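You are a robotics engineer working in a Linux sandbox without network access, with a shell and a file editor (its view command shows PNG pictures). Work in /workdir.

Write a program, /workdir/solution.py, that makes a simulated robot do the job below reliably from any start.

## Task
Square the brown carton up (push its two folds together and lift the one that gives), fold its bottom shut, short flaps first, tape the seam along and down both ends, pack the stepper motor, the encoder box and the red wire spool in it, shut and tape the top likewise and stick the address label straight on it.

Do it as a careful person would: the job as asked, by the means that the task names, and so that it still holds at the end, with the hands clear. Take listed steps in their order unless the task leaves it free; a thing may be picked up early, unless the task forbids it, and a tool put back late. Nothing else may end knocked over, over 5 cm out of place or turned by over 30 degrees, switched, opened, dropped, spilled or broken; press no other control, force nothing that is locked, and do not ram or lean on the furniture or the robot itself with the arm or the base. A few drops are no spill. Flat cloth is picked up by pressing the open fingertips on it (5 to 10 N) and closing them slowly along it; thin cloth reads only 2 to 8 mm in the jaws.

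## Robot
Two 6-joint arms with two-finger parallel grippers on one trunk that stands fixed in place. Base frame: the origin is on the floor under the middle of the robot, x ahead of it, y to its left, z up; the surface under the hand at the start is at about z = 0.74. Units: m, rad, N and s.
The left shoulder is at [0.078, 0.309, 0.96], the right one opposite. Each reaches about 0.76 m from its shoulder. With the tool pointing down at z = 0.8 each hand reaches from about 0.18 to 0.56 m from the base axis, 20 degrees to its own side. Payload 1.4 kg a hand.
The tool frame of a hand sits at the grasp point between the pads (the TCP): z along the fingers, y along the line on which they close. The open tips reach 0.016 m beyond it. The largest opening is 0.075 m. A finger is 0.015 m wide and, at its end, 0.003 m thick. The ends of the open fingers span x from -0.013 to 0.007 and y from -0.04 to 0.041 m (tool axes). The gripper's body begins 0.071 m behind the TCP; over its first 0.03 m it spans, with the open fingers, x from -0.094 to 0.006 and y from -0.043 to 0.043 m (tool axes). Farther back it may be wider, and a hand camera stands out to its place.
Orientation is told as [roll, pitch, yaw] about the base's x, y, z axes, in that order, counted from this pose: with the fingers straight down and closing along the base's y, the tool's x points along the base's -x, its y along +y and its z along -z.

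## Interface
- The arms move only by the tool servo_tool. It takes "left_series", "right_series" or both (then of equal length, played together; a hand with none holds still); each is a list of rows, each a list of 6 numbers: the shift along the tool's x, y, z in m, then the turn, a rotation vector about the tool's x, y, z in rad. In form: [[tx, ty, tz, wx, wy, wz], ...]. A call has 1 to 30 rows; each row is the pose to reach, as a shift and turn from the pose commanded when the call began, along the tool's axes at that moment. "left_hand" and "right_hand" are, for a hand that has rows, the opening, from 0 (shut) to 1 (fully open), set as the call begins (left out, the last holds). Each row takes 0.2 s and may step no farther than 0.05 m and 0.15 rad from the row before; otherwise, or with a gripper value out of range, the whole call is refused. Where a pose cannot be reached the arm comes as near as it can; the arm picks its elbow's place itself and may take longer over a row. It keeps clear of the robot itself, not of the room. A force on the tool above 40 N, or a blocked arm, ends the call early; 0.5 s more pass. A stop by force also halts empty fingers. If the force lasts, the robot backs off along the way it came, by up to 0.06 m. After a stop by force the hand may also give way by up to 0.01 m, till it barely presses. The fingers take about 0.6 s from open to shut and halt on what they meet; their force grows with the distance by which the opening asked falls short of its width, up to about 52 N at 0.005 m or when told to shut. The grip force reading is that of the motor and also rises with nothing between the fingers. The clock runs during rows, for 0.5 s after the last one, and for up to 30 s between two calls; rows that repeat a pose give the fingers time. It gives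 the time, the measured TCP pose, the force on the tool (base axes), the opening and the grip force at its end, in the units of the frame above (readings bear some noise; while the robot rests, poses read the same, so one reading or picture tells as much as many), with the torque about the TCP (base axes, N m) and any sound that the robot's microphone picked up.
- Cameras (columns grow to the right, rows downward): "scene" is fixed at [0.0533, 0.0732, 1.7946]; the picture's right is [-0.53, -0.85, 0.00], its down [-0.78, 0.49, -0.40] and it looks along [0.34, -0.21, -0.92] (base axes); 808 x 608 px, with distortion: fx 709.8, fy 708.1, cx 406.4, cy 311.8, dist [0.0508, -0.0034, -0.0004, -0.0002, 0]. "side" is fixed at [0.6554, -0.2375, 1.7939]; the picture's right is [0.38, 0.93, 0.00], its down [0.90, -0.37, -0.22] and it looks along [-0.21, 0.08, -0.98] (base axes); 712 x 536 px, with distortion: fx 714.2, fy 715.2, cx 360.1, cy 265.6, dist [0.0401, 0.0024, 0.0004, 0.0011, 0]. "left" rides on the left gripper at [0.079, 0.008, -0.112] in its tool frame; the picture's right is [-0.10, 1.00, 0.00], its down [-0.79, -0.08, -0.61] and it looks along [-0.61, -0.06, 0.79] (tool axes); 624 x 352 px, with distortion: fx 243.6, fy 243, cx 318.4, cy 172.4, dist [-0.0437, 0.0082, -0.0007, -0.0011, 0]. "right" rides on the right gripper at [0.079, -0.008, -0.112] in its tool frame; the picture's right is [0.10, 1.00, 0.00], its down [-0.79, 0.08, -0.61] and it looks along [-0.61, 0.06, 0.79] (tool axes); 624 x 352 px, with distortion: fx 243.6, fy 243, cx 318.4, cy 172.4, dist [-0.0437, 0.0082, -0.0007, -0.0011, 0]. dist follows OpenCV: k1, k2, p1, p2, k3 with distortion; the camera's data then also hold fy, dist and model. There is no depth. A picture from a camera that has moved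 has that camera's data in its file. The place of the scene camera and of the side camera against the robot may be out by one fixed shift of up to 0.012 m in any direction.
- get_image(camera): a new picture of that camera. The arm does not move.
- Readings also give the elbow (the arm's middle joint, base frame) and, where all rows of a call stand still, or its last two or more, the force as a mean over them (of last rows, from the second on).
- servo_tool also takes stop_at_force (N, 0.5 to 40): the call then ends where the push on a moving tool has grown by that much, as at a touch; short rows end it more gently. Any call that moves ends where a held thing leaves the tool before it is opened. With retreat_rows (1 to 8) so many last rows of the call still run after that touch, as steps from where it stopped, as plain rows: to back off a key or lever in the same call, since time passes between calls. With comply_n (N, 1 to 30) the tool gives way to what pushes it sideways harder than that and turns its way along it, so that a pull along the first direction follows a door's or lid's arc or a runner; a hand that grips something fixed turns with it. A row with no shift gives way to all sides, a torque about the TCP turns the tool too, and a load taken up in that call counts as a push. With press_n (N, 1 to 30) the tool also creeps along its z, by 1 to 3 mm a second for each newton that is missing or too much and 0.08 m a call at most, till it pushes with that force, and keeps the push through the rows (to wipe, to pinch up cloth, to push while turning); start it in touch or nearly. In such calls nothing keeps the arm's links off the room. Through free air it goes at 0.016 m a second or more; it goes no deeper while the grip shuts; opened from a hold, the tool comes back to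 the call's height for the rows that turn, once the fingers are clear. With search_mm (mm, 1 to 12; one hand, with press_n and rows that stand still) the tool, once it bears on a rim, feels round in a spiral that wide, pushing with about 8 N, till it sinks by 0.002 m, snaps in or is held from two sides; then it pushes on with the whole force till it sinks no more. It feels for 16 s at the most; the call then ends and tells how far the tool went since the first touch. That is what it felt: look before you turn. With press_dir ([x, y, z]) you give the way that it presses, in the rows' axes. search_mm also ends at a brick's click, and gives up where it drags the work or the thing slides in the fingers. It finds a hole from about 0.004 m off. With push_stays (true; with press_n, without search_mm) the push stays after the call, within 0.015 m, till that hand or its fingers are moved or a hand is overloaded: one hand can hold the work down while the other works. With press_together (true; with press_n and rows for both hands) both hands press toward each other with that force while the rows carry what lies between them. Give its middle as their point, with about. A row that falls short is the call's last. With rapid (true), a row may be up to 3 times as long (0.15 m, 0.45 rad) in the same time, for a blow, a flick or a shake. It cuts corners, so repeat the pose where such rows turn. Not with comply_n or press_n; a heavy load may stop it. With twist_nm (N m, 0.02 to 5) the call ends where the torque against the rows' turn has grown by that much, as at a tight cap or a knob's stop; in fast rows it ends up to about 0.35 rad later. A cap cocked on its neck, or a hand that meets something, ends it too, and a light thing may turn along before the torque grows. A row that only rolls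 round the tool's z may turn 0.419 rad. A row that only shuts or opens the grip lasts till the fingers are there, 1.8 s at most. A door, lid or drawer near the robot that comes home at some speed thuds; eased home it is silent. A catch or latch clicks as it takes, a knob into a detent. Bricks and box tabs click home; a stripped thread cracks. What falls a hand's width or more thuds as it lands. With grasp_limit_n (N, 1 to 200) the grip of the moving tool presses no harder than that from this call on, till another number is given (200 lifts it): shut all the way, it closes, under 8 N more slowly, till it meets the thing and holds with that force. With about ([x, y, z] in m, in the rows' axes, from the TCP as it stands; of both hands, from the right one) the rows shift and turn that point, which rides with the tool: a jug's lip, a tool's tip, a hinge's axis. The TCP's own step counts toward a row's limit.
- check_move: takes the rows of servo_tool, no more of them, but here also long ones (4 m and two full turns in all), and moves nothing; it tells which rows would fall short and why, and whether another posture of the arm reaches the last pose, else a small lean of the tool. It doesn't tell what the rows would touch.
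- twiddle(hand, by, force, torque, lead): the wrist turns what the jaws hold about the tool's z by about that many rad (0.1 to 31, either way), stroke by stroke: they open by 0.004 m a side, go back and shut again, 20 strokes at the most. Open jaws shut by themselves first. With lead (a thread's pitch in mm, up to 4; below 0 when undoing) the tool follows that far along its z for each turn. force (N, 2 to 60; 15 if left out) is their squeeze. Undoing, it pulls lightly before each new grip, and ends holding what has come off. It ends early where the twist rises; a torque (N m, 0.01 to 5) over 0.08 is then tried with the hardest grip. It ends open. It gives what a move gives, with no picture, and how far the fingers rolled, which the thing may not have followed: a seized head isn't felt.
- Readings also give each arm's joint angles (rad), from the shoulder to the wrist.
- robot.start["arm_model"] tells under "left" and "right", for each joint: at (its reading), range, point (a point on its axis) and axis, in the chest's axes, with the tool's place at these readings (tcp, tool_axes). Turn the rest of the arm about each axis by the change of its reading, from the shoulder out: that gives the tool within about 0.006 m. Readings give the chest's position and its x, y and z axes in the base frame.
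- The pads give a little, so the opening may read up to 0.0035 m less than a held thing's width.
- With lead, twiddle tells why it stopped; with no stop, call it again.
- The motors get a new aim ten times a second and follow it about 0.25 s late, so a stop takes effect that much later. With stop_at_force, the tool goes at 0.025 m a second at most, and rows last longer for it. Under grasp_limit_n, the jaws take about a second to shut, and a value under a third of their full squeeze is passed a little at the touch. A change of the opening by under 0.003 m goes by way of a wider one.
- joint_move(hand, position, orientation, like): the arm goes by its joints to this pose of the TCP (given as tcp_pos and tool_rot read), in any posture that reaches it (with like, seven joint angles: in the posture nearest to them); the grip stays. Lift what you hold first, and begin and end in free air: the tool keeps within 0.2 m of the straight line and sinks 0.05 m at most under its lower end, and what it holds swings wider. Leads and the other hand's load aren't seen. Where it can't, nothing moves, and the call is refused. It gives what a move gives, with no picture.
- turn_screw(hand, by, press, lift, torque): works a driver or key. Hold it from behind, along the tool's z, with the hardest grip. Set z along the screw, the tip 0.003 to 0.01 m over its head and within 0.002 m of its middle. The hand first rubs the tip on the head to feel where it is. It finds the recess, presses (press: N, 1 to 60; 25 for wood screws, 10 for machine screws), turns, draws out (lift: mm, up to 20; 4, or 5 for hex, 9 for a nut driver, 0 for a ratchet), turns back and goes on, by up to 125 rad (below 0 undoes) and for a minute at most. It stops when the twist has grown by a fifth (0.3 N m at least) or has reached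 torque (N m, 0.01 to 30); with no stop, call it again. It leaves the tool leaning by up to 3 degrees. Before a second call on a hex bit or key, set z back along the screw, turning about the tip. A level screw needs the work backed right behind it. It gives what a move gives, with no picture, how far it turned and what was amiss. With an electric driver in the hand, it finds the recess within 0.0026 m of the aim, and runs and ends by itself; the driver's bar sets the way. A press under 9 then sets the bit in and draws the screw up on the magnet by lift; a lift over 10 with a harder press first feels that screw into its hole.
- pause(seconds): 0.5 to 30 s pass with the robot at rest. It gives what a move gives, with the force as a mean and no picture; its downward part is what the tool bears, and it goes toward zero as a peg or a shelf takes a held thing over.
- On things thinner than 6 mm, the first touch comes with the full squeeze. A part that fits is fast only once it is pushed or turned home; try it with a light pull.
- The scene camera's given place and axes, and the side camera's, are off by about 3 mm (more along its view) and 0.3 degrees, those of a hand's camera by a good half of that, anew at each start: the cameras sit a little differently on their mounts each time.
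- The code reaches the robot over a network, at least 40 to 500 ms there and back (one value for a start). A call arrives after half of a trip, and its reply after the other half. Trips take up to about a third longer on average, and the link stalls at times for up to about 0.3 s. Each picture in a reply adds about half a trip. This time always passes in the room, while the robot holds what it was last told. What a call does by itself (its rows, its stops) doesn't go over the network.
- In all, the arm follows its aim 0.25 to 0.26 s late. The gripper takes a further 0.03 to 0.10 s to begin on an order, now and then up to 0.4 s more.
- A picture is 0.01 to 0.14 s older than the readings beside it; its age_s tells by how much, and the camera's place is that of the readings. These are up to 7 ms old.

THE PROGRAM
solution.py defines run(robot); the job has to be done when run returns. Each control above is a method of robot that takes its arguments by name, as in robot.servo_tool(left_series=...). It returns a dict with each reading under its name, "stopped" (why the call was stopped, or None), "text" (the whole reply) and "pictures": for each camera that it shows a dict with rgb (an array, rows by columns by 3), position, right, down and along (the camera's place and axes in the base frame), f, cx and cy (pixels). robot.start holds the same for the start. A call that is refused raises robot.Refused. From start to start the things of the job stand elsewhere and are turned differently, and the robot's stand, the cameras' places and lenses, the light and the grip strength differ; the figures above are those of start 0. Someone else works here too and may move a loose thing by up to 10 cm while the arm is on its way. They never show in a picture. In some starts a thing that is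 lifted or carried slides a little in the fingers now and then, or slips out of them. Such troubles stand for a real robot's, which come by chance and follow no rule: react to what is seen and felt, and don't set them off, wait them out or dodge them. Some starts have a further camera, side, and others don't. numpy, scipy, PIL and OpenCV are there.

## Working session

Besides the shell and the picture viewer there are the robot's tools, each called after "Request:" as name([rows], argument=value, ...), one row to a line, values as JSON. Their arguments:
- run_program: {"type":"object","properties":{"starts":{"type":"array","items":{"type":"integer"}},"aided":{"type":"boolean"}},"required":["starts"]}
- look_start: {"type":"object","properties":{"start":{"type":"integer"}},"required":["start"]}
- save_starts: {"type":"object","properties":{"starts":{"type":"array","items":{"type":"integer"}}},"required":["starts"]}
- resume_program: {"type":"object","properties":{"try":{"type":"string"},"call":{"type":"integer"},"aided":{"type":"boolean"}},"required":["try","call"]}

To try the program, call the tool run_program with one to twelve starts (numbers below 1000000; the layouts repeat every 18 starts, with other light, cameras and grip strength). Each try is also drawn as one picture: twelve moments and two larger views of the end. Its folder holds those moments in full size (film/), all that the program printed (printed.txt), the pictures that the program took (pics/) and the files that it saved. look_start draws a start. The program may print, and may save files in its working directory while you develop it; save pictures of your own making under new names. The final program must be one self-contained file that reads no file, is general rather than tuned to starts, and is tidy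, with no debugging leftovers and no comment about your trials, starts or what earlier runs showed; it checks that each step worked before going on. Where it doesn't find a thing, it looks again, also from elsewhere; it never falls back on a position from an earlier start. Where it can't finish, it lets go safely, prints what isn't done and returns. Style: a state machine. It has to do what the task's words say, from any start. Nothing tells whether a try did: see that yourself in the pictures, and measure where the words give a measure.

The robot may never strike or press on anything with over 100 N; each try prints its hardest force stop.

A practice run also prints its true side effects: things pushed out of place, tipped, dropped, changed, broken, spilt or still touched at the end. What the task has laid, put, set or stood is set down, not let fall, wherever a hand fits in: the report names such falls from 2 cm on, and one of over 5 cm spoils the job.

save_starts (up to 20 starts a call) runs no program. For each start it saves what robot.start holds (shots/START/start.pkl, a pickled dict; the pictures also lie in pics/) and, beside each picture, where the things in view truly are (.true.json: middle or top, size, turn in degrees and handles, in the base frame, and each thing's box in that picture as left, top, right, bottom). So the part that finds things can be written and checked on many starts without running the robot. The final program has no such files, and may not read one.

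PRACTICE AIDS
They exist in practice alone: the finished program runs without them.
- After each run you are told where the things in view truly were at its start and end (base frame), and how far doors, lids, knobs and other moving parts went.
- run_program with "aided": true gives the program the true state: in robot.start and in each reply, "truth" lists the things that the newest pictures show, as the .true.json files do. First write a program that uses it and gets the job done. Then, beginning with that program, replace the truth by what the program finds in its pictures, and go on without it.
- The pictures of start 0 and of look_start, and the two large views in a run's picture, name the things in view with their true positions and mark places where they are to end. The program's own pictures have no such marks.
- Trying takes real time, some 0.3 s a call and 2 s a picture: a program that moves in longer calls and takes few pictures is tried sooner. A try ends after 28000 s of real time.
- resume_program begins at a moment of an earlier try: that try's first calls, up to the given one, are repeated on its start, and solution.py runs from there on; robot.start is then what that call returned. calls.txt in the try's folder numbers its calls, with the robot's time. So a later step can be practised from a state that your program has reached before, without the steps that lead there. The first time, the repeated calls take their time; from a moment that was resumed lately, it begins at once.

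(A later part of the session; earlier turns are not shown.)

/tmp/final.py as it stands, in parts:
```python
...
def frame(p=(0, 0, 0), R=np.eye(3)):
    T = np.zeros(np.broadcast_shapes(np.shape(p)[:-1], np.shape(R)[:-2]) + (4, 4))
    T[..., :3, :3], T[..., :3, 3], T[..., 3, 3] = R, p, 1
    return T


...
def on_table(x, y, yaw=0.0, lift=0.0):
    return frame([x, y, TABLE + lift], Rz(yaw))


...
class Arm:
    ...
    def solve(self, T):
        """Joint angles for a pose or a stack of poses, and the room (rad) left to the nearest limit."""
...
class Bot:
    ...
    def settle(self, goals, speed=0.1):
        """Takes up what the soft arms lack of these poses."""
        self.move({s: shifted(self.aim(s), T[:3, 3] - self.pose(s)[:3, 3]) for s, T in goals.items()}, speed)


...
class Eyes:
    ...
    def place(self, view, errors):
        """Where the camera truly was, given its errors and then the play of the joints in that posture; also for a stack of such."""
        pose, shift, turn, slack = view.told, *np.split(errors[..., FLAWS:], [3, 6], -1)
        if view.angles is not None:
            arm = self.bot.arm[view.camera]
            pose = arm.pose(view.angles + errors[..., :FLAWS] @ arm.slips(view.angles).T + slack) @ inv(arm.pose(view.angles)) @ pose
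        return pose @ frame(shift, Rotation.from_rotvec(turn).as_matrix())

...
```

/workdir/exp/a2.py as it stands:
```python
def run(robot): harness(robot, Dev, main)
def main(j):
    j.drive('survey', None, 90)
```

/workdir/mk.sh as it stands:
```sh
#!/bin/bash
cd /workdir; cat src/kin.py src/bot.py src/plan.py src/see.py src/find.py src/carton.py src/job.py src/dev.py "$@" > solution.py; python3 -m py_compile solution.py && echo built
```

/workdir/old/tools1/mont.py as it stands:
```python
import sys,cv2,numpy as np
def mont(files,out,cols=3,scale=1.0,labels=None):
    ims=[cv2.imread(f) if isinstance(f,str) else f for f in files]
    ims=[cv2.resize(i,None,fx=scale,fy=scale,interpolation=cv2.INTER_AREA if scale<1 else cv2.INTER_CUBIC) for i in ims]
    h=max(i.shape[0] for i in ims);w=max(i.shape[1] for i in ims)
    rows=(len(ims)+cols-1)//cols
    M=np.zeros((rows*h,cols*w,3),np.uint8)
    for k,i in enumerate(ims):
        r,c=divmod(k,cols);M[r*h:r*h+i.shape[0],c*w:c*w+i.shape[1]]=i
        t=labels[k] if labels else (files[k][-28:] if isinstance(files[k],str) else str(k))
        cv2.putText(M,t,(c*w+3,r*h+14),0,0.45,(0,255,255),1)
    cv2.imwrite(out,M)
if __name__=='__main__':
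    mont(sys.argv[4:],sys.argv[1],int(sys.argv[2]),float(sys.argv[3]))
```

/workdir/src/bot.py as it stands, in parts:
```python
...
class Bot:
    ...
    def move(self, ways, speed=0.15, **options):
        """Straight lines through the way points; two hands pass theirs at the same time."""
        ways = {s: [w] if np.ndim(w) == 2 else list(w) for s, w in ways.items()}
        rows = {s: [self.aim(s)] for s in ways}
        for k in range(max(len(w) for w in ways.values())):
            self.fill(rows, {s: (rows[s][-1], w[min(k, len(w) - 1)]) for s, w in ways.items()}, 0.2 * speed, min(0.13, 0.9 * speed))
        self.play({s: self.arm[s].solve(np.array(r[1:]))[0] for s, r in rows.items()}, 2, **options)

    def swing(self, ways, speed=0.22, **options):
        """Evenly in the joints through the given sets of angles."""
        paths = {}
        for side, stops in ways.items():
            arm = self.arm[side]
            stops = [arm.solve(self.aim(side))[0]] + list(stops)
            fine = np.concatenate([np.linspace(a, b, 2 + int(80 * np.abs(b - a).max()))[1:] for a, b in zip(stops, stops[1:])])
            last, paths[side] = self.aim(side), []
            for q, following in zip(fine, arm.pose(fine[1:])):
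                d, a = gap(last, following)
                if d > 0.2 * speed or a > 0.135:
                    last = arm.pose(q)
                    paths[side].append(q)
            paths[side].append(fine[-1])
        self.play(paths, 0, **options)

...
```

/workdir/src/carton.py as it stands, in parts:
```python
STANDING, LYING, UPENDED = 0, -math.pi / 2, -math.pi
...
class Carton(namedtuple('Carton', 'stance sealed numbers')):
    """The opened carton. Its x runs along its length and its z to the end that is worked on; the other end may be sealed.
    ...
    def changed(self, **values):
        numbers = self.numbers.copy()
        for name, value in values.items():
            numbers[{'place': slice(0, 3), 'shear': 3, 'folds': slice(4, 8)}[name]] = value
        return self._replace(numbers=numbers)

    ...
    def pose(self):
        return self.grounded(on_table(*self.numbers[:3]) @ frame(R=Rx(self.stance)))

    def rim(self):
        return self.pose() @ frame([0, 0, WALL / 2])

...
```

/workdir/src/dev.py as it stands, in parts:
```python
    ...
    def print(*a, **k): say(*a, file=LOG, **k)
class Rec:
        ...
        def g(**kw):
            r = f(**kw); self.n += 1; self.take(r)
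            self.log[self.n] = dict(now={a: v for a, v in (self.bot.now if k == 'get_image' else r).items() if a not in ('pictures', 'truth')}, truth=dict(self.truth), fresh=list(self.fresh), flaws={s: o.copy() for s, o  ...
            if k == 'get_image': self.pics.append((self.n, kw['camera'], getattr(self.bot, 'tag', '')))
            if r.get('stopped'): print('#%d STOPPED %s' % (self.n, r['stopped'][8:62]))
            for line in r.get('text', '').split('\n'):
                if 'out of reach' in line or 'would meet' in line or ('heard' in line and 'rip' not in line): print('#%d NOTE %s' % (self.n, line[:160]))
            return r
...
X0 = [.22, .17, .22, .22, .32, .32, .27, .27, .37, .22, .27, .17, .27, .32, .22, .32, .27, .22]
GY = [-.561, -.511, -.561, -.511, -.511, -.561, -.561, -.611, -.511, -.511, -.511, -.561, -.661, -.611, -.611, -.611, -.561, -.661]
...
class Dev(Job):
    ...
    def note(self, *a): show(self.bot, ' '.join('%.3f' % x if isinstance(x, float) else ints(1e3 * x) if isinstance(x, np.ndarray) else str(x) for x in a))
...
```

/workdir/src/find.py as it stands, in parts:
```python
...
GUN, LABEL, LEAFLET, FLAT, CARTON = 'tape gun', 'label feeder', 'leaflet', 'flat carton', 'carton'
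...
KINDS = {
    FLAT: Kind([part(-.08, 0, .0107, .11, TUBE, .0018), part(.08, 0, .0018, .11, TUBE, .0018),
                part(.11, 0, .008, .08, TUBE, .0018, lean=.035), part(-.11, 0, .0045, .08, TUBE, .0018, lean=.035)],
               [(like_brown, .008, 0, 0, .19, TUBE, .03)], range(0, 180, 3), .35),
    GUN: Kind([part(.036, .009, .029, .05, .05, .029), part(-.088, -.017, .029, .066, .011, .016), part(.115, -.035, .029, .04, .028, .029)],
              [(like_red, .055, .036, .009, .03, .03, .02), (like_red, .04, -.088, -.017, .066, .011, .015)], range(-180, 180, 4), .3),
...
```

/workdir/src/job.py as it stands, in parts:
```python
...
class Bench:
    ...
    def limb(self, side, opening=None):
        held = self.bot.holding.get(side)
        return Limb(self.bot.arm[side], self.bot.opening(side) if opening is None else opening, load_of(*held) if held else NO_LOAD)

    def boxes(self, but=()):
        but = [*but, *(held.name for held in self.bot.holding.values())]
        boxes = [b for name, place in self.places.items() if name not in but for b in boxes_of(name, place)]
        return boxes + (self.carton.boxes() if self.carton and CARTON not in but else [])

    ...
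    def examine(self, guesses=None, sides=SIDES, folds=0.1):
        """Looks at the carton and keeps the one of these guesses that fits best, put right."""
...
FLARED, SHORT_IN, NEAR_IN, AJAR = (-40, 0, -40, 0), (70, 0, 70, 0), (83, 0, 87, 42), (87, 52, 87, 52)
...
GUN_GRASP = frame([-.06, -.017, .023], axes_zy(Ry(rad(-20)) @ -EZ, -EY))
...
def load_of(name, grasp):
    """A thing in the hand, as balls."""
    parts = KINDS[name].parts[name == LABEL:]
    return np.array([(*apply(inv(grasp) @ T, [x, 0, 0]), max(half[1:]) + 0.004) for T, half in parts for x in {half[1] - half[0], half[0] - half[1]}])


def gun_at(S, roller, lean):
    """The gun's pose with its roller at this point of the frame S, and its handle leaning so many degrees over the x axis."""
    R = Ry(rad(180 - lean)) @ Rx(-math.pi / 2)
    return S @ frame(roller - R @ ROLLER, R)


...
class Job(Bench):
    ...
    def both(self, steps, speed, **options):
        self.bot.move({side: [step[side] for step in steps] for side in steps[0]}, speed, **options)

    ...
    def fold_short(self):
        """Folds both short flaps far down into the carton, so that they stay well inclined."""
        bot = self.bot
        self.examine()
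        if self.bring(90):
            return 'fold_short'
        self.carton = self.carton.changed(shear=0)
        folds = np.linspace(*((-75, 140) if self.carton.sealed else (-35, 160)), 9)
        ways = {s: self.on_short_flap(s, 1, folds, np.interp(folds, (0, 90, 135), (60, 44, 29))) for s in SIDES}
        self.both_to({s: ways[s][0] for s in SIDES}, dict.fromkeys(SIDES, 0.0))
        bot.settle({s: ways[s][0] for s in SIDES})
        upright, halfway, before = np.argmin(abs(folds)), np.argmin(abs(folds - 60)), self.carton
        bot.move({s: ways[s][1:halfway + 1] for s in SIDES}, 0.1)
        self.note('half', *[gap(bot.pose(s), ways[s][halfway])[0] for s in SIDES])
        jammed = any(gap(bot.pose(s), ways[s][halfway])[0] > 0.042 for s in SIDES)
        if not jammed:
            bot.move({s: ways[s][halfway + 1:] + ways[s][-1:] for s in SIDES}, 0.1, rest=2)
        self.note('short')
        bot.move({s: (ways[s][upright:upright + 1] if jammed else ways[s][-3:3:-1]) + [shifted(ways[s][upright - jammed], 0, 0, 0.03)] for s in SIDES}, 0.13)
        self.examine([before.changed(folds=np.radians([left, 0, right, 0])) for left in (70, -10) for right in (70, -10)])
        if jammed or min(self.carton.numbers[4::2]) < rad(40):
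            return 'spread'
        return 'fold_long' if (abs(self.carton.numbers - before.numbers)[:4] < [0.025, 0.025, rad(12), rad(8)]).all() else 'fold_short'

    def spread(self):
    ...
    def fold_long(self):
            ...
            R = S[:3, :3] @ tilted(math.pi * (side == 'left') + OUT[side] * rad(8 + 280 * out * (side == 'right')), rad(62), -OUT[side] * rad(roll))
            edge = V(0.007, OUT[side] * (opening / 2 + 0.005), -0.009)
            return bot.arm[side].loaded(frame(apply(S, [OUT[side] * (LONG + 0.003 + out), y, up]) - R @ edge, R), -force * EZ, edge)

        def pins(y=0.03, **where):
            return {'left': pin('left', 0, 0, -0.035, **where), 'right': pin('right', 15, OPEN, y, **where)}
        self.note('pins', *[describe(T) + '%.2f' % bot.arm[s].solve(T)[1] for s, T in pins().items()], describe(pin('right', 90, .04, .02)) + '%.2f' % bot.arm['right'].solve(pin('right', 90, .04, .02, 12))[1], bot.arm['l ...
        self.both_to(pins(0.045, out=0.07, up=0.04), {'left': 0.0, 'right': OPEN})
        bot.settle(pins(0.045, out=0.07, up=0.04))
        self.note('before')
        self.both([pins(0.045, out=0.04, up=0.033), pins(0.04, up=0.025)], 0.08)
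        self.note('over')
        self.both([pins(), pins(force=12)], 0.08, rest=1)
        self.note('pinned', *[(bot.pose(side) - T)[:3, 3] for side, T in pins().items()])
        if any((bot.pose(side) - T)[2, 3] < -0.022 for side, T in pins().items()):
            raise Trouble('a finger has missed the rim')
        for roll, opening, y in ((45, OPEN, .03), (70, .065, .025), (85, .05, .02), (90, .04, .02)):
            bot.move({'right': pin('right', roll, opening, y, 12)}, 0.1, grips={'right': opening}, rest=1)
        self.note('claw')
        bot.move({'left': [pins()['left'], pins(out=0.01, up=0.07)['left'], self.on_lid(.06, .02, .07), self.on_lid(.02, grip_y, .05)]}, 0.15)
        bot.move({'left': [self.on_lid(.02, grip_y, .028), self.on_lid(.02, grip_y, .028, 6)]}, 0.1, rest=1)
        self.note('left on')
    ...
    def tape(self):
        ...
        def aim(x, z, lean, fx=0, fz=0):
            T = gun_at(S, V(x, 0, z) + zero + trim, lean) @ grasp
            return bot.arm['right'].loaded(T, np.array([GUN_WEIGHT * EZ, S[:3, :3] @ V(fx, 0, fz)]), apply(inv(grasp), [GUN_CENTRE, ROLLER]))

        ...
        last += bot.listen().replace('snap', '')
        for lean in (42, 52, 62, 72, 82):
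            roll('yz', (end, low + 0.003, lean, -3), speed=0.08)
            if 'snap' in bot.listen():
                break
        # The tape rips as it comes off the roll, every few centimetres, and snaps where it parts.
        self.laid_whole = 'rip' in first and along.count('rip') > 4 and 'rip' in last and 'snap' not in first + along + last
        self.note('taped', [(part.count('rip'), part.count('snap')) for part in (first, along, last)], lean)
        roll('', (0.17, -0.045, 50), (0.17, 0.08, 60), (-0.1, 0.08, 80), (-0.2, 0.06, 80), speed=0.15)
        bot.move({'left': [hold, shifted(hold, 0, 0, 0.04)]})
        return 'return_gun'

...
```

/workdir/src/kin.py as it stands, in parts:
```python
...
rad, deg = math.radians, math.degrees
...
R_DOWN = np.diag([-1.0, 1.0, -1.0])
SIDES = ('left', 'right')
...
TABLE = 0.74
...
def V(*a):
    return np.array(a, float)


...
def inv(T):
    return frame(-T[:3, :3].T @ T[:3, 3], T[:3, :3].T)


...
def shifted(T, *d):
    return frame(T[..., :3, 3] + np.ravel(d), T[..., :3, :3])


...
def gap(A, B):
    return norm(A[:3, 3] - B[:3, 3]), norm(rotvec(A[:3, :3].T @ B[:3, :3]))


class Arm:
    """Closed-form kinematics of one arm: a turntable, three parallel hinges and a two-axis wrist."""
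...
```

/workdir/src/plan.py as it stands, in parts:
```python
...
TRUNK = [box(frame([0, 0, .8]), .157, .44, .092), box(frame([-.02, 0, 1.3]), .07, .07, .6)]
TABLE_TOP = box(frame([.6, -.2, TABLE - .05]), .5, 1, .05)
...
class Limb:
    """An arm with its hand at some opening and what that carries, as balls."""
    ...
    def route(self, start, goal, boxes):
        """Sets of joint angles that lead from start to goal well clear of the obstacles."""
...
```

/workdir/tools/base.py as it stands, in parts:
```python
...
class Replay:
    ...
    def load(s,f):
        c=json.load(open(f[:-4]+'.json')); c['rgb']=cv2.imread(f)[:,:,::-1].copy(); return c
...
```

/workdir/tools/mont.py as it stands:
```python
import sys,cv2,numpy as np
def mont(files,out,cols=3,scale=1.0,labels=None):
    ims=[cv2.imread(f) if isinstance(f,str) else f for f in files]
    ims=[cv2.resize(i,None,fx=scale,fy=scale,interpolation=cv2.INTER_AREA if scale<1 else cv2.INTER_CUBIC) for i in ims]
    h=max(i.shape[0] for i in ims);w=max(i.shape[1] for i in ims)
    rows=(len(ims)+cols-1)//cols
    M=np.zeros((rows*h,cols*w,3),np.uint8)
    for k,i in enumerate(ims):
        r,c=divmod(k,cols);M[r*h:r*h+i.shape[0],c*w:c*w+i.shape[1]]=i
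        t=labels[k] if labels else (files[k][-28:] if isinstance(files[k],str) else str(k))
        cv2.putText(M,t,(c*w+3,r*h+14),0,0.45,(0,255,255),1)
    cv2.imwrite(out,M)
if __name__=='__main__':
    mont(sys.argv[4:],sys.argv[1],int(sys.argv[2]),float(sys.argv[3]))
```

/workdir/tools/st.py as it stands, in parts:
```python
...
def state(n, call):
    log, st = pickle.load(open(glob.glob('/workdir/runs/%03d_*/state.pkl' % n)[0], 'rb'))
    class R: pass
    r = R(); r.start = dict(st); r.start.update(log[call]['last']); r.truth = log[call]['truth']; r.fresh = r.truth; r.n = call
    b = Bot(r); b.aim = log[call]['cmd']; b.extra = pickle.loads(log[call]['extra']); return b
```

```bash
cd /workdir && cat > tools/gs.py <<'E'
import pickle,glob,sys,re,numpy as np
run,s=sys.argv[1:3]; d='/workdir/runs/%s_start%s'%(run,s); st=pickle.load(open(d+'/state.pkl','rb')); L=open(d+'/log.txt').read().split('\n')
i=[k for k,l in enumerate(L) if 'held thing left' in l and l.startswith('return_gun') or l.startswith('tape: a move')][0]
for l in L[i-5:i+8]: print(re.sub(r'\|l [^|]*','',l)[:130])
n=int(re.match(r'#(\d+)',L[i-1])[1])
for k in list(range(n-2,n+8))+[max(st['log'])]:
    e=st['log'][k]; g=e['truth'].get('red tape gun'); print(k,'%.1f'%e['now']['t'],np.round(e['now']['right_tcp_pos'],3),'%.3f'%e['now']['right_finger_gap'],{a:b for a,b in g.items() if a in('centre','yaw','tilt')} if 'red tape gun' in e['fresh'] else '')
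print([p[0] for p in st['pics'] if p[0]>n][:8])
E
python3 tools/gs.py 054 213; python3 tools/gs.py 054 216; ls runs/054_start213/film | head -20 | tr '\n' ' '
```

```text
#246 roll aim -200,60 lean 80 at -201,-3,57 F 5,3,-10 err 4,3,-2 |=
== #247 t=542 return_gun
#247 gun () 0.704 8 |r 569,-294,1164 lag 5,2,35 F -1,1,-6 |C367,-205,866 y-52 t90 bb:90 fb:90 lb:90 rb:90 rw:89 
#248 STOPPED in row 25 (right hand): the held thing left the tool; 
#248 NOTE heard: thud
return_gun: a move ended early: stopped in row 25 (right hand): the held thing left the tool; the commanded pose is now the measur
#248 RECOVER |r 542,-580,919 lag 0,-1,0 F 7,-8,1 |=
== #253 t=559 check_seam
#257 fit carton share 0.95 err 1,-1,0 [-1 88 90 88 90]=
#257 seam 40 [89, 91, 92, 94, 95, 96, 98, 99, 100, 103] |r 356,-268,1027 lag 0,2,1 F -2,0,-1 |=
== #257 t=567 stand_up
#257 carry (-77 65 -36) 0.74 (74 60 25) 0.82 |r 356,-268,1027 lag 0,2,1 F -2,0,-1 |=
#261 squeezed |r 478,-266,856 lag -18,20,5 F 4,-6,-1 |C369,-208,867 y-51 t90 bb:90 fb:90 lb:90 rb:90 rw:89 
246 540.3 [ 0.555 -0.298  1.175] 0.022 {'centre': [0.565, -0.325, 1.111], 'yaw': -50.0, 'tilt': 90}
247 542.2 [ 0.555 -0.298  1.175] 0.022 {'centre': [0.565, -0.325, 1.111], 'yaw': -50.0, 'tilt': 90}
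248 548.5 [ 0.531 -0.584  0.934] 0.000 
249 550.0 [ 0.52  -0.585  1.   ] 0.000 
250 550.8 [ 0.52  -0.584  0.999] 0.000 
251 554.7 [ 0.52  -0.584  1.   ] 0.000 {'centre': [0.758, -0.479, 0.786], 'yaw': 90.0, 'tilt': 90}
252 555.6 [ 0.52  -0.585  1.001] 0.000 {'centre': [0.758, -0.479, 0.786], 'yaw': 90.0, 'tilt': 90}
253 559.0 [ 0.263 -0.5    0.998] 0.000 
254 562.7 [ 0.262 -0.501  0.998] 0.000 
255 562.7 [ 0.262 -0.501  0.998] 0.000 
462 1001.6 [ 0.263 -0.5    0.997] 0.000 
[255, 257, 265, 267, 269, 277, 279, 281]
#461 roll aim -200,60 lean 80 at -200,-6,59 F 3,3,-6 err -4,-6,-3 snap|=
== #462 t=1062 return_gun
#462 gun () 1.000 4 |r 559,-306,1086 lag 8,-2,36 F -2,1,-5 |=
#463 STOPPED in row 15 (right hand): the held thing left the tool; 
#463 NOTE heard: thud
return_gun: a move ended early: stopped in row 15 (right hand): the held thing left the tool; the commanded pose is now the measur
#463 RECOVER |r 488,-437,1040 lag 0,0,0 F 1,0,-1 |C505,-110,787 y-57 t90 bb:90 bt:90 fb:90 ft:90 lb:89 lt:90 rb:89 rt:90 
== #468 t=1076 check_seam
#472 fit carton share 0.82 err -12,0,0 [ 3 89 89 90 90]C505,-110,787 y-57 t90 bb:90 bt:90 ft:90 lb:89 lt:90 rb:89 rt:90 rw:87 
#474 seam 40 [85, 94, 97, 98, 99, 100, 110, 112, 113, 114] |r 352,-273,948 lag -1,1,0 F -1,0,-1 |C505,-110,787 y-57 t90 bb:90 bt:9
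== #474 t=1089 take_label
#478 fit carton share 0.83 err -11,2,0 [ 3 88 92 91 88]=
#481 fit label feeder share 0.97 err -12,5,0 
461 1059.3 [ 0.551 -0.313  1.11 ] 0.022 {'centre': [0.564, -0.339, 1.033], 'yaw': -59.0, 'tilt': 90}
462 1061.5 [ 0.551 -0.313  1.11 ] 0.022 {'centre': [0.564, -0.339, 1.033], 'yaw': -58.0, 'tilt': 90}
463 1065.8 [ 0.479 -0.446  1.06 ] 0.000 
464 1067.5 [ 0.462 -0.45   1.119] 0.000 
465 1068.5 [ 0.463 -0.449  1.12 ] 0.000 
466 1072.5 [ 0.462 -0.448  1.121] 0.000 {'centre': [0.574, -0.498, 0.789], 'yaw': 150.0, 'tilt': 90}
467 1073.5 [ 0.463 -0.448  1.121] 0.000 {'centre': [0.574, -0.498, 0.789], 'yaw': 150.0, 'tilt': 90}
468 1075.8 [ 0.27  -0.51   1.004] 0.000 {'centre': [0.574, -0.498, 0.789], 'yaw': 150.0, 'tilt': 90}
469 1079.7 [ 0.27  -0.51   1.004] 0.000 
470 1079.7 [ 0.27  -0.51   1.004] 0.000 
576 1316.8 [ 0.27  -0.51   1.004] 0.000 {'centre': [0.574, -0.498, 0.789], 'yaw': 150.0, 'tilt': 90}
[470, 472, 474, 476, 478, 481, 491, 504]
00_0s.png 01_38s.png 02_77s.png 03_116s.png 04_169s.png 05_251s.png 06_318s.png 07_444s.png 08_616s.png 09_802s.png 10_892s.png 11_1002s.png 
```

```bash
cd /workdir && python3 - <<'E'
p='src/job.py'; s=open(p).read()
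def rep(a,b):
    global s
    assert s.count(a)==1,(a,s.count(a)); s=s.replace(a,b)
rep('''        self.examine([before.changed(folds=np.radians([left, 0, right, 0])) for left in (70, -10) for right in (70, -10)])
        if jammed or min(self.carton.numbers[4::2]) < rad(40):
            return 'spread'
        return 'fold_long' if (abs(self.carton.numbers - before.numbers)[:4] < [0.025, 0.025, rad(12), rad(8)]).all() else 'fold_short'
''','''        self.carton = before.changed(folds=np.radians((-10, 0, -10, 0) if jammed else SHORT_IN))
        self.examine()
        if (abs(self.carton.numbers - before.numbers)[:4] < [0.025, 0.025, rad(12), rad(8)]).all():
            return 'spread' if jammed else 'fold_long'
        self.carton = self.carton.changed(folds=0)
        return 'fold_short'
''')
rep("[0] > 0.042 for s in SIDES)","[0] > 0.035 for s in SIDES)")
open(p,'w').write(s)
E
ls runs/054_start216/pics | grep png | tail -14 | tr '\n' ' '; ls runs/054_start213/pics | grep png | tail -8 | tr '\n' ' '; python3 tools/mont.py v/a.png 3 0.6 runs/054_start213/film/11_*.png runs/054_start216/film/11_*.png $(ls runs/054_start216/pics/*right.png | tail -3)  $(ls runs/054_start213/pics/*right.png | tail -1)
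```

```text
590_right.png 592_right.png 597_right.png 599_right.png 601_right.png 606_right.png 608_right.png 610_right.png 615_right.png 617_right.png 620_right.png 625_right.png 627_right.png 629_right.png 490_right.png 492_right.png 497_right.png 499_right.png 501_right.png 506_right.png 509_right.png 511_right.png 
```

View /workdir/v/a.png

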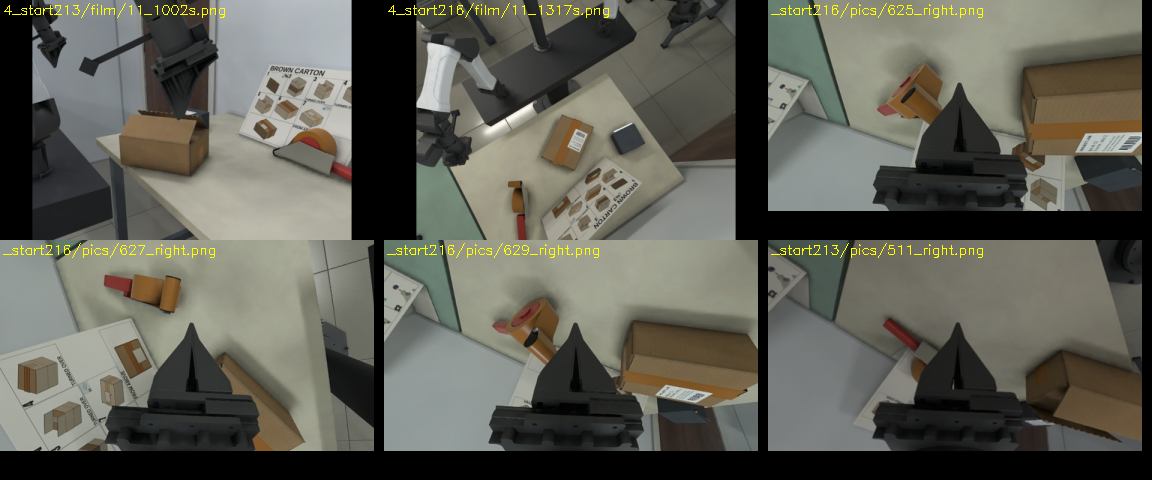

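```bash
cd /workdir && cat > tools/g3.py <<'E'
exec(open('/workdir/tools/base.py').read())
for s,ns in((213,(247,248)),(216,(462,463))):
    st=pickle.load(open('/workdir/runs/054_start%d/state.pkl'%s,'rb')); arm=Arm(st['start'],'right')
    for n in ns:
        now=st['log'][n]['now']; T=frame(now['right_tcp_pos'],Rotation.from_euler('xyz',now['right_tool_rot']).as_matrix()@R_DOWN); G=T@inv(GUN_GRASP)
        print(s,n,'gun',G[:3,3].round(2),'tilt from flat %d'%deg(math.acos(G[2,2])),'x',G[:3,0].round(2),'q',np.degrees(arm.solve(T)[0]).round())
    print('home q',np.degrees(arm.solve(on_table(X0[s%18]+.224,GY[s%18],rad(18),.06)@GUN_GRASP)[0]).round())
E
python3 tools/g3.py; python3 tools/slips.py 2>&1 | tail -12 | cut -c1-200; grep -l "tape: a move ended\|take_gun: a move\|return_gun: a move" runs/04[6-9]*/log.txt runs/05*/log.txt runs/053*/printed.txt | tr '\n' ' '
```

```text
213 247 gun [ 0.59 -0.31  1.12] tilt from flat 90 x [ 0.14 -0.15 -0.98] q [-11.  11.  74.  30. -41. -30.]
213 248 gun [ 0.55 -0.53  0.9 ] tilt from flat 32 x [ 0.42  0.91 -0.03] q [-43.  47.  62.  46. -28.  72.]
home q [-48.  60.  56.  55. -18. 115.]
216 462 gun [ 0.59 -0.33  1.06] tilt from flat 92 x [ 0.19 -0.21 -0.96] q [-11.   5.  98.   8. -38. -31.]
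216 463 gun [ 0.49 -0.42  1.  ] tilt from flat 73 x [-0.21  0.61 -0.77] q [-33.   8.  95.  29. -37.  14.]
home q [-54.  37.  98.  38. -19. 109.]
runs/048_start5/log.txt runs/050_start16/log.txt runs/052_start126/log.txt runs/052_start132/log.txt runs/054_start213/log.txt runs/054_start216/log.txt runs/053_start204/printed.txt 
```

```bash
cd /workdir && cat > tools/g4.py <<'E'
import pickle,re,numpy as np
for run,s in(('048',5),('050',16),('052',126),('052',132),('054',213),('054',216)):
    d='/workdir/runs/%s_start%s'%(run,s); st=pickle.load(open(d+'/state.pkl','rb')); L=open(d+'/log.txt').read().split('\n')
    for i,l in enumerate(L):
        if re.match(r'(tape|take_gun|return_gun): a move',l):
            n=int(re.match(r'#(\d+)',L[i-1])[1]); t0=[st['log'][int(m[1])]['now']['t'] for x in L[:i] for m in [re.match(r'#(\d+) gripped',x)] if m][-1]
            now=st['log'][n]['now']; g=[(st['log'][k]['truth']['red tape gun']) for k in range(n+1,n+25) if k in st['log'] and 'red tape gun' in st['log'][k]['fresh']]
            print(run,s,l[:75],'| %.0f s after grip'%(now['t']-t0),np.round(now['right_tcp_pos'],2),g and (g[-1]['centre'],g[-1]['yaw'],g[-1]['tilt']))
E
python3 tools/g4.py; grep -h "held thing left" runs/05[0-24]*/log.txt | grep -v STOPPED | cut -d: -f1 | sort | uniq -c
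```

```text
048 5 tape: a move ended early: stopped in row 4 (left hand): the arm was blocked | 24 s after grip [ 0.53 -0.29  1.04] ([0.537, -0.559, 0.802], 25.0, 5)
048 5 tape: a move ended early: stopped in row 4 (left hand): the arm was blocked | 22 s after grip [ 0.53 -0.29  1.06] ([0.539, -0.562, 0.803], 24.0, 5)
048 5 tape: a move ended early: stopped in row 4 (left hand): the arm was blocked | 21 s after grip [ 0.54 -0.3   1.06] ([0.536, -0.565, 0.8], 23.0, 6)
048 5 tape: a move ended early: stopped in row 4 (left hand): the arm was blocked | 22 s after grip [ 0.54 -0.3   1.06] ([0.564, -0.57, 0.769], 25.0, 0)
050 16 tape: a move ended early: stopped in row 1 (right hand): the held thing lef | 3 s after grip [ 0.43 -0.6   0.83] ([0.553, -0.31, 0.998], -65.0, 89)
052 126 tape: a move ended early: stopped in row 1 (right hand): the held thing lef | 3 s after grip [ 0.39 -0.61  0.84] ([0.443, -0.578, 0.769], 17.0, 0)
052 132 tape: a move ended early: stopped in row 3 (left hand): the arm was blocked | 22 s after grip [ 0.53 -0.28  1.04] ([0.507, -0.568, 0.769], 20.0, 0)
054 213 return_gun: a move ended early: stopped in row 25 (right hand): the held th | 78 s after grip [ 0.53 -0.58  0.93] ([0.758, -0.479, 0.786], 90.0, 90)
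054 216 return_gun: a move ended early: stopped in row 15 (right hand): the held th | 82 s after grip [ 0.48 -0.45  1.06] ([0.574, -0.498, 0.789], 150.0, 90)
      2 make_room
      6 pack
      2 return_gun
      2 tape
```

```bash
cd /workdir && ./mk.sh exp/a2.py >/dev/null && cat > tools/g3.py <<'E'
exec(open('/workdir/tools/base.py').read())
st=pickle.load(open('/workdir/runs/054_start213/state.pkl','rb')); arm=Arm(st['start'],'right'); limb=Limb(arm,.022,load_of(GUN,GUN_GRASP))
for L,place in((15,(.43,-.155,128)),(0,(.43,-.155,124)),(17,(.37,-.25,123)),(8,(.46,-.15,130))):
  C=Carton(STANDING,True,np.r_[place[:2],rad(place[2]),0,[math.pi/2]*4]); S=C.rim(); boxes=TRUNK+[TABLE_TOP]+C.boxes()
  goal=on_table(X0[L]+.212,GY[L],rad(20+8*(L==8)),.06)@GUN_GRASP
  for x,z in((-.2,.06),(-.2,-.05),(-.23,-.05)):
    q0,r=arm.solve(gun_at(S,V(x,0,z),82)@GUN_GRASP); way=[q0]+list(limb.route(q0,arm.solve(goal)[0],boxes))
    Q=np.concatenate([np.linspace(a,b,9 if len(way)==2 else 5) for a,b in zip(way,way[1:])]); G=arm.pose(Q)@inv(GUN_GRASP)
    low=[min((g@P)[2,3]-np.abs((g@P)[2,:3])@h for P,h in KINDS[GUN].parts)-TABLE for g in G]
    print(L,x,z,'%.2f'%r,len(way),' '.join('%d/%d'%(deg(math.acos(g[2,2])),100*l) for g,l in zip(G,low)))
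E
python3 tools/g3.py
```

```text
15 -0.2 0.06 0.76 4 90/13 90/13 90/13 90/13 90/13 90/13 75/9 52/10 26/10 0/5 0/5 0/5 0/5 0/5 0/5
15 -0.2 -0.05 0.76 4 90/2 89/3 89/4 89/5 90/5 90/5 75/3 52/6 25/8 0/5 0/5 0/5 0/5 0/5 0/5
15 -0.23 -0.05 0.72 4 90/2 89/3 89/4 89/5 90/5 90/5 75/3 52/6 25/8 0/5 0/5 0/5 0/5 0/5 0/5
0 -0.2 0.06 0.81 4 90/13 90/15 90/16 89/18 89/19 89/19 74/12 52/11 26/10 0/6 0/6 0/6 0/6 0/6 0/6
0 -0.2 -0.05 0.73 4 90/2 90/6 90/9 89/12 89/15 89/15 74/11 52/12 26/14 0/12 0/12 0/10 0/8 0/7 0/6
0 -0.23 -0.05 0.77 4 90/2 90/6 90/9 90/12 90/15 90/15 75/9 52/9 26/9 0/6 0/6 0/6 0/6 0/6 0/6
17 -0.2 0.06 0.56 4 89/13 89/13 89/13 89/13 89/13 89/13 75/10 52/11 26/11 0/6 0/6 0/6 0/6 0/6 0/6
17 -0.2 -0.05 0.56 4 90/2 89/6 89/9 89/12 89/15 89/15 75/11 52/12 26/11 0/6 0/6 0/6 0/6 0/6 0/6
17 -0.23 -0.05 0.54 4 90/2 89/6 90/9 90/12 90/15 90/15 75/11 52/11 26/11 0/6 0/6 0/6 0/6 0/6 0/6
8 -0.2 0.06 0.76 4 89/13 89/15 89/16 89/18 89/19 89/19 75/13 52/13 25/11 0/6 0/6 0/6 0/6 0/6 0/6
8 -0.2 -0.05 0.76 4 89/2 89/6 89/9 89/12 89/15 89/15 75/12 52/13 25/14 0/11 0/11 0/10 0/8 0/7 0/6
8 -0.23 -0.05 0.72 4 90/2 90/6 90/9 90/12 90/15 90/15 75/10 52/10 25/10 0/6 0/6 0/6 0/6 0/6 0/6
```

```bash
cd /workdir && grep -B7 -A3 "^square_up: a move" runs/054_start206/log.txt | cut -c1-210; sed -n '/def square_up/,/return .square_up.$/p' src/job.py | head -50; grep -c "== .* raise_fold" runs/054_start*/log.txt | sed 's/.*start//; s/.log.txt//' | tr '\n' ' '
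```

```text
#83 push 14 20 0.369 |l 482,6,737 lag -6,-78,31 F -7,20,5 |r 508,-358,791 lag -15,89,-1 F 12,-18,1 |C494,-92,755 y-87 t7 rw:2 
#84 push 25 14 0.361 |l 482,9,737 lag -4,-52,13 F 2,12,4 |r 506,-341,820 lag -10,69,-3 F 1,-11,3 |C494,-93,742 y-87 t0 rw:30 
#85 push 40 10 0.349 |l 481,10,736 lag -3,-34,3 F 0,8,5 |r 505,-317,856 lag -5,44,-8 F 1,-7,4 |C494,-94,742 y-87 t0 rw:46 
#86 raised |l 483,16,734 lag -9,11,-21 F 0,1,5 |r 547,-235,869 lag 8,7,12 F -2,-1,0 |C525,-88,744 y-73 t1 rw:77 
#87 free |l 482,34,784 lag 0,2,2 F 1,-2,-2 |r 556,-367,870 lag 1,2,3 F -3,-1,1 |C488,-90,742 y-91 t0 rw:23 
== #87 t=171 square_up
#90 STOPPED in row 6 (right hand): the arm was blocked; the comman
square_up: a move ended early: stopped in row 6 (right hand): the arm was blocked; the commanded pose is now the measured one
#90 RECOVER |l 419,-62,935 lag 0,0,0 F -1,1,1 |r 423,-291,942 lag 0,0,0 F -10,1,-4 |=
== #95 t=185 square_up
#99 fit carton share 0.84 err 3,2,0 [-65   0   0   0   0]=
    def square_up(self):
        """Folds the walls on past square, so that they spring back to square."""
        bot = self.bot
        self.examine([self.carton.leaning(rad(shear)) for shear in (-82, -64, -42, -10)], folds=0.02)
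        angle = 90 + deg(self.carton.numbers[3])
        if angle > 78 - 6 * self.visits['square_up']:
            return 'stand_up'
        F = on_table(*self.carton.leaning(0).numbers[:3])
        if angle < 13:
            self.places[FLAT], self.carton = self.carton.leaning(-math.pi / 2).numbers[:3], None
            return 'align'
        along, stop, lean, fork = F[:3, 0], self.backstop(F, LONG + 0.012, rad(54)), rad(23), 0.064

        def corner(degrees, tilt, right=0.0, up=0.0):
            """The open right hand astride the upper right edge: one finger pushes that on, the other bears on the upper wall."""
            a = rad(degrees)
            edge = V(-LONG - BOARD - 2 * SHORT * math.cos(a) - right, 0, 2 * BOARD + 2 * SHORT * math.sin(a) + up)
            outer = edge + fork * math.sin(lean) * V(1 / math.tan(max(a, math.pi / 2 - lean)), 0, -1)
            R = Rz(heading(along) - math.pi / 2) @ Rx(lean) @ tilted(0, rad(tilt))
            return tip_at(apply(F, outer + fork / 2 * V(math.cos(lean), 0, math.sin(lean))), R)

        def press(degrees, push, down, right=0.0):
            return bot.arm['right'].loaded(corner(degrees, tilt, right), push * along - down * EZ)
        tilt = max((15, 25, 35), key=lambda t: min(self.limb('right').rate([corner(a, t) for a in (angle, 90, 115)], TRUNK)[1].min(), 0.9))
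        self.both_to({'left': shifted(stop, 0, 0, 0.025), 'right': corner(angle, tilt, 0.02, 0.05)}, {'left': 0.0, 'right': fork})
        stop = self.touch_table({'left': stop})['left']
        bot.move({'right': [corner(angle, tilt, 0.016, 0.004), corner(angle, tilt)]}, 0.1)
        F = shifted(F, 0.01 * along)
        bot.move({'right': [press(a, 2, np.interp(a, (45, 90), (0, 4))) for a in np.linspace(angle, 92, 7)]}, 0.08, rest=1)
        self.note('bear', (bot.pose('right') - corner(92, tilt))[:3, 3])
        if bot.pose('right')[2, 3] < corner(92, tilt)[2, 3] - 0.007:
            raise Trouble('the carton has slipped from under the hand')
        bot.move({'left': stop})
        bot.move({'right': [press(100, 2, 6), press(107, 1, 10)]}, 0.08, rest=1)
        self.note('bear', (bot.pose('right') - corner(107, tilt))[:3, 3])
        bot.move({'left': [shifted(stop, 0.03 * along + 0.015 * EZ), shifted(stop, 0.08 * along + 0.08 * EZ)]}, 0.15)
        self.travel('left', tip_at(tip_of(stop) + 0.13 * along + 0.17 * EZ, tilted(rad(-40), rad(45))))
        # From here on it is enough to press down: the lower wall slides away to the right.
        bot.move({'right': [press(118, 0, 10, 0.02), press(137, 0, 10, 0.065)]}, 0.06, rest=2)
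        self.note('bear', (bot.pose('right') - corner(135, tilt, 0.06))[:3, 3])
        bot.move({'right': [press(130, 0, 3, 0.055), press(115, 0, 3, 0.03), press(100, 0, 2, 0.005), corner(88, tilt), corner(86, tilt, 0.015, 0.06)]}, 0.08)
        self.note('free')
        self.carton = self.carton.changed(place=[*F[:2, 3], heading(along)], shear=0)
        return 'square_up'
200:1 202:1 203:1 204:1 206:2 207:1 209:1 210:3 212:1 213:1 214:1 216:1 
```

```bash
cd /workdir && python3 - <<'E'
import pickle,numpy as np
st=pickle.load(open('runs/054_start206/state.pkl','rb'))
for n in range(86,95):
    e=st['log'][n]['now']; print(n,'%.1f'%e['t'],np.degrees(e['right_joint angles']).round().astype(int),np.round(e['right_tcp_pos'],3),e['right_force'],e['right_torque'],np.round(e['left_tcp_pos'],2))
print(st['log'][90]['now']['text'][:400]); print([np.degrees(j['range']).round().tolist() for j in st['start']['arm_model']['right']['joints']] if 'joints' in st['start']['arm_model']['right'] else st['start']['arm_model']['right'].keys())
E
```

```text
86 168.1 [ 9 69  0 19 85 96  7] [ 0.55  -0.236  0.882] [-2.5, -1.2, -0.1] [-0.05, 0.01, 0.0] [0.48 0.02 0.76]
87 170.7 [-6 70  0 16 86 94 -7] [ 0.552 -0.366  0.881] [-2.9, -0.6, 1.2] [0.01, 0.01, -0.02] [0.48 0.04 0.8 ]
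88 172.6 [-6 69  0 17 84 94 -7] [ 0.56  -0.366  0.892] [-5.4, 1.4, 0.7] [-0.01, -0.09, 0.0] [ 0.41 -0.06  0.96]
89 172.6 [-6 69  0 17 84 94 -7] [ 0.56  -0.366  0.892] [-5.4, 1.4, 0.7] [-0.01, -0.09, 0.0] [ 0.41 -0.06  0.96]
90 175.6 [ -4  23   0  83  71  71 -36] [ 0.412 -0.295  0.951] [-9.5, 0.8, -4.0] [-0.04, -0.14, -0.01] [ 0.41 -0.06  0.96]
91 177.1 [ -5  24   0  69  84  70 -37] [ 0.414 -0.3    1.008] [-6.1, 0.1, -6.2] [-0.01, -0.14, 0.02] [ 0.41 -0.05  1.02]
92 178.0 [ -5  23   0  70  84  70 -37] [ 0.41  -0.301  1.006] [-4.6, 1.2, -4.7] [-0.02, 0.0, -0.04] [ 0.41 -0.05  1.02]
93 182.0 [ -5  23   0  70  84  70 -37] [ 0.412 -0.301  1.01 ] [-1.9, 0.8, -2.4] [0.03, 0.03, -0.02] [0.26 0.5  1.  ]
94 182.9 [ -5  21   0  71  82  70 -37] [ 0.412 -0.301  1.018] [4.6, -0.8, 1.7] [0.0, 0.04, 0.01] [0.26 0.5  1.  ]
t: 175.6
left_tcp_pos: [0.4135, -0.0611, 0.9557]
left_tool_rot: [-0.508, -0.098, -0.094]
left_force: [-1.2, 0.7, 0.8]
left_torque: [0.05, -0.04, 0.0]
left_finger_gap: 0.0
left_grip_force: 44.4
left_joint angles: [0.627, 0.782, 0.0, 0.923, 1.084, 1.185, 0.578]
left_elbow: [0.2262, 0.1796, 1.1475]
right_tcp_pos: [0.4123, -0.2951, 0.9509]
right_tool_rot: [0.25, -0.236, 0.527]
right_force: [-9.5, 0.8,
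dict_keys(['at', 'range', 'point', 'axis', 'slides', 'tcp', 'tool_axes'])
```

```bash
cd /workdir && python3 - <<'E'
p='src/bot.py'; s=open(p).read()
def rep(a,b):
    global s
    assert s.count(a)==1,(a,s.count(a)); s=s.replace(a,b)
rep('''            last, paths[side] = self.aim(side), []
            for q, following in zip(fine, arm.pose(fine[1:])):
                d, a = gap(last, following)
                if d > 0.2 * speed or a > 0.135:
''','''            last, paths[side] = self.aim(side), stops[:1]
            for q, following in zip(fine, arm.pose(fine[1:])):
                d, a = gap(last, following)
                if d > 0.2 * speed or a > 0.135 or abs(q - paths[side][-1])[:3].max() > 0.11:
''')
rep('''            paths[side].append(fine[-1])
''','''            paths[side] = paths[side][1:] + [fine[-1]]
''')
open(p,'w').write(s)
p='src/job.py'; s=open(p).read()
rep("(-0.1, 0.08, 80), (-0.2, 0.06, 80), speed=0.15)\n        bot.move({'left': [hold, shifted(hold, 0, 0, 0.04)]})\n",
    "(-0.1, 0.08, 80), (-0.2, 0.06, 80), (-0.23, TABLE + 0.06 - S[2, 3], 82), speed=0.17)\n        bot.move({'left': [hold, shifted(hold, 0, 0, 0.04)]})\n")
open(p,'w').write(s)
E
sed -n 91,121p src/plan.py; grep -n "def loaded" -A14 src/kin.py
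```

```text
    def route(self, start, goal, boxes):
        """Sets of joint angles that lead from start to goal well clear of the obstacles."""
        ends = np.minimum(self.clearance(np.array([start, goal]), boxes), 0.03)

        def cost(a, b):
            a, b = np.broadcast_arrays(a, b)
            q = a[..., None, :] + np.linspace(0, 1, 12)[:, None] * (b - a)[..., None, :]
            q = q.reshape(-1, 6)
            away = [np.linalg.norm((q - end) * [.5, .5, .4, .2, .2, .1], axis=1)[:, None] for end in (start, goal)]
            need = np.minimum(np.minimum(ends[0] + 0.15 * away[0], ends[1] + 0.15 * away[1]), 0.03)
            lack = np.maximum(need - self.clearance(q, boxes), 0).max(1).reshape(a.shape[:-1] + (-1,)).max(-1)
            return np.linalg.norm((b - a) * [2, 2, 1.5, 1, 1, 1], axis=-1) + 1e4 * lack ** 2, lack

        def near(q):
            T = self.arm.pose(q)
            steps = [h * EZ - b * T[:3, 2] - r * level(q[0]) for h, b, r in (
                (.06, 0, 0), (.13, 0, 0), (.2, 0, .04), (0, .06, 0), (.06, .08, 0), (.06, 0, .08), (.13, 0, .1), (.25, .05, .1))]
            steps += [V(0, y, h) for y in (-.1, .1) for h in (.03, .14)]
            return np.r_[[q], self.arm.within(self.arm.solve(np.array([shifted(T, d) for d in steps]))[0])]
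        if cost(start, goal)[1] < 0.004:
            return [goal]
        first, last = near(start), near(goal)
        for attempt in range(3):
            legs = cost(start, first[:, None]), cost(first[:, None], last), cost(last[None], goal)
            total, lack = sum(c for c, _ in legs), np.maximum(np.maximum(legs[0][1], legs[1][1]), legs[2][1])
            i, j = np.unravel_index(total.argmin(), total.shape)
            if lack[i, j] < 0.012 + 0.006 * attempt:
                return [first[i], last[j], goal]
            shake = np.random.default_rng(attempt).normal(0, 0.35, (2, 16, 6))
            first, last = (np.r_[[q], self.arm.within(q + d)] for q, d in zip((first[i], last[j]), shake))
        raise Trouble('no free way for the arm')
206:    def loaded(self, T, force, point=(0, 0, 0.016)):
207-        """The aim with which the soft arm stays at T while these points of the hand exert these forces."""
208-        q = self.solve(T)[0]
209-        here = apply(self.pose(q), point)
210-        torque = V(*[np.sum((apply(self.pose(q + d), point) - here) * force) for d in 1e-4 * np.eye(6)]) / 1e-4
211-        # An aim that lies too far beyond the hand would count as a blocked arm.
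212-        return self.pose(q + torque / self.STIFFNESS * min(1, 0.095 / max(gap(T, self.pose(q + torque / self.STIFFNESS))[0], 1e-6)))
```

```bash
cd /workdir && python3 - <<'E'
p='src/job.py'; s=open(p).read()
a="(-0.1, 0.08, 80), (-0.2, 0.06, 80), (-0.23, TABLE + 0.06 - S[2, 3], 82), speed=0.17)"
assert a in s; s=s.replace(a,"(-0.1, 0.08, 80), (-0.2, 0.06, 80), speed=0.15)")
a='''        bot.settle(pins(0.045, out=0.07, up=0.04))
        self.note('before')
        self.both([pins(0.045, out=0.04, up=0.033), pins(0.04, up=0.025)], 0.08)
        self.note('over')
        self.both([pins(), pins(force=12)], 0.08, rest=1)
'''
assert a in s; s=s.replace(a,'''        bot.settle(pins(0.045, out=0.07, up=0.04))
        self.both([pins(0.045, out=0.04, up=0.033), pins(0.04, up=0.025)], 0.08)
        self.both([pins(), pins(force=12)], 0.08, rest=1)
''')
open(p,'w').write(s)
E
python3 tools/fl.py 054 | grep -v " 20[039] " | awk '{print $1,$3,$4}' | sort | uniq -c | awk '{printf "%s:%s:%s x%s  ",$2,$3,$4,$1}'; echo; grep -h " pinned " runs/054_start2{02,04,07,10,12,13,14,16}/log.txt | awk '{print $3,$4}' | tr '\n' ';'; grep -B9 -A1 "^fold_far: the near\|^fold_long: the near" runs/054_start{210,213,207}/log.txt | grep "claw\|left on\| out \|flat \|fit" | sed 's/.*log.txt-//; s/lag [^|]*//g' | cut -c1-170
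```

```text
BAD:207:bot x1  BAD:210:bot x1  BAD:213:bot x1  OK:202:bot x1  OK:204:bot x1  OK:204:top x1  OK:207:bot x1  OK:207:top x1  OK:210:bot x1  OK:212:bot x1  OK:212:top x1  OK:213:bot x1  OK:213:top x1  OK:214:bot x1  OK:214:top x1  OK:216:bot x1  OK:216:top x1  
-5,3,-6 -1,-1,-3;-1,5,-3 -1,-2,-4;-2,4,-4 -1,-2,-5;-7,3,-5 1,-2,-2;-9,1,-6 1,-2,-3;-8,2,-5 2,-1,-6;-5,2,-5 -2,-3,-3;-6,1,-6 -1,-2,-3;-5,3,-7 0,-2,-2;-7,4,-9 0,-1,-5;-7,-1,-4 1,-3,-1;-5,3,-4 -1,-2,-3;-10,-2,-6 0,-3,-5;-3,1,-2 -1,-2,-4;-5,3,-6 0,-1,-6;-7,1,-5 -2,-3,-4;-8,1,-8 -2,-2,-6;#236 claw |l 463,-65,900 |r 402,-226,918 |C349,-146,866 y-90 t90 bt:4 fb:65 lb:118 rb:109 rw:87 
#238 left on |l 394,-127,929 |r 406,-227,917 |C363,-147,866 y-95 t90 fb:65 ft:-5 lb:87 rb:106 rw:92 
#240 out |l 388,-127,927 |r 425,-314,976 |C368,-150,866 y-94 t90 fb:54 ft:-3 lb:86 rb:88 rw:92 
#241 flat 17,52,1 |l 374,-132,912 |r 424,-314,976 |C373,-151,866 y-91 t90 fb:35 ft:-2 lb:85 rb:85 rw:89 
#243 fit carton share 0.63 err -3,-3,0 [-1 90 -5 90 90]=
#243 fit carton share 0.62 err -3,-3,0 [-1 90 -5 90 90]=
#245 fit carton share 0.72 err -2,-2,0 [ 1 90 -6 90 90]=
#145 claw |l 459,-67,898 |r 408,-230,919 |C353,-153,866 y-88 t90 bt:4 fb:67 lb:118 rb:105 rw:87 
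#147 left on |l 403,-130,931 |r 411,-230,918 |C362,-153,866 y-90 t90 fb:67 ft:-4 lb:88 rb:106 rw:90 
#149 out |l 397,-124,922 |r 434,-319,975 |C387,-162,866 y-95 t90 fb:37 lb:83 rb:88 rw:92 
#150 flat 25,27,1 |l 400,-129,912 |r 434,-318,975 |C396,-163,866 y-95 t90 fb:36 ft:-4 lb:83 rb:88 rw:92 
#152 fit carton share 0.66 err -9,1,0 [ -1  90 -12  90  90]C396,-163,866 y-95 t90 bt:3 fb:36 ft:-4 lb:83 rb:88 rw:92 
#152 fit carton share 0.67 err -9,0,0 [  0  90 -13  90  90]=
#154 fit carton share 0.81 err -7,2,0 [ 2 90 -9 90 90]=
#148 claw |l 462,-63,900 |r 414,-228,919 |C369,-155,866 y-86 t90 bt:5 fb:67 lb:118 rb:105 rw:87 
#150 left on |l 408,-129,934 |r 417,-229,918 |C375,-156,866 y-89 t90 fb:67 ft:-3 lb:88 rb:105 rw:90 
#152 out |l 402,-123,921 |r 440,-315,975 |C405,-162,866 y-96 t90 fb:36 lb:82 rb:88 rw:92 
#153 flat 60,47,-62 |l 384,-95,849 |r 440,-315,976 |C412,-160,866 y-98 t90 fb:36 lb:82 rb:88 rw:92 
```

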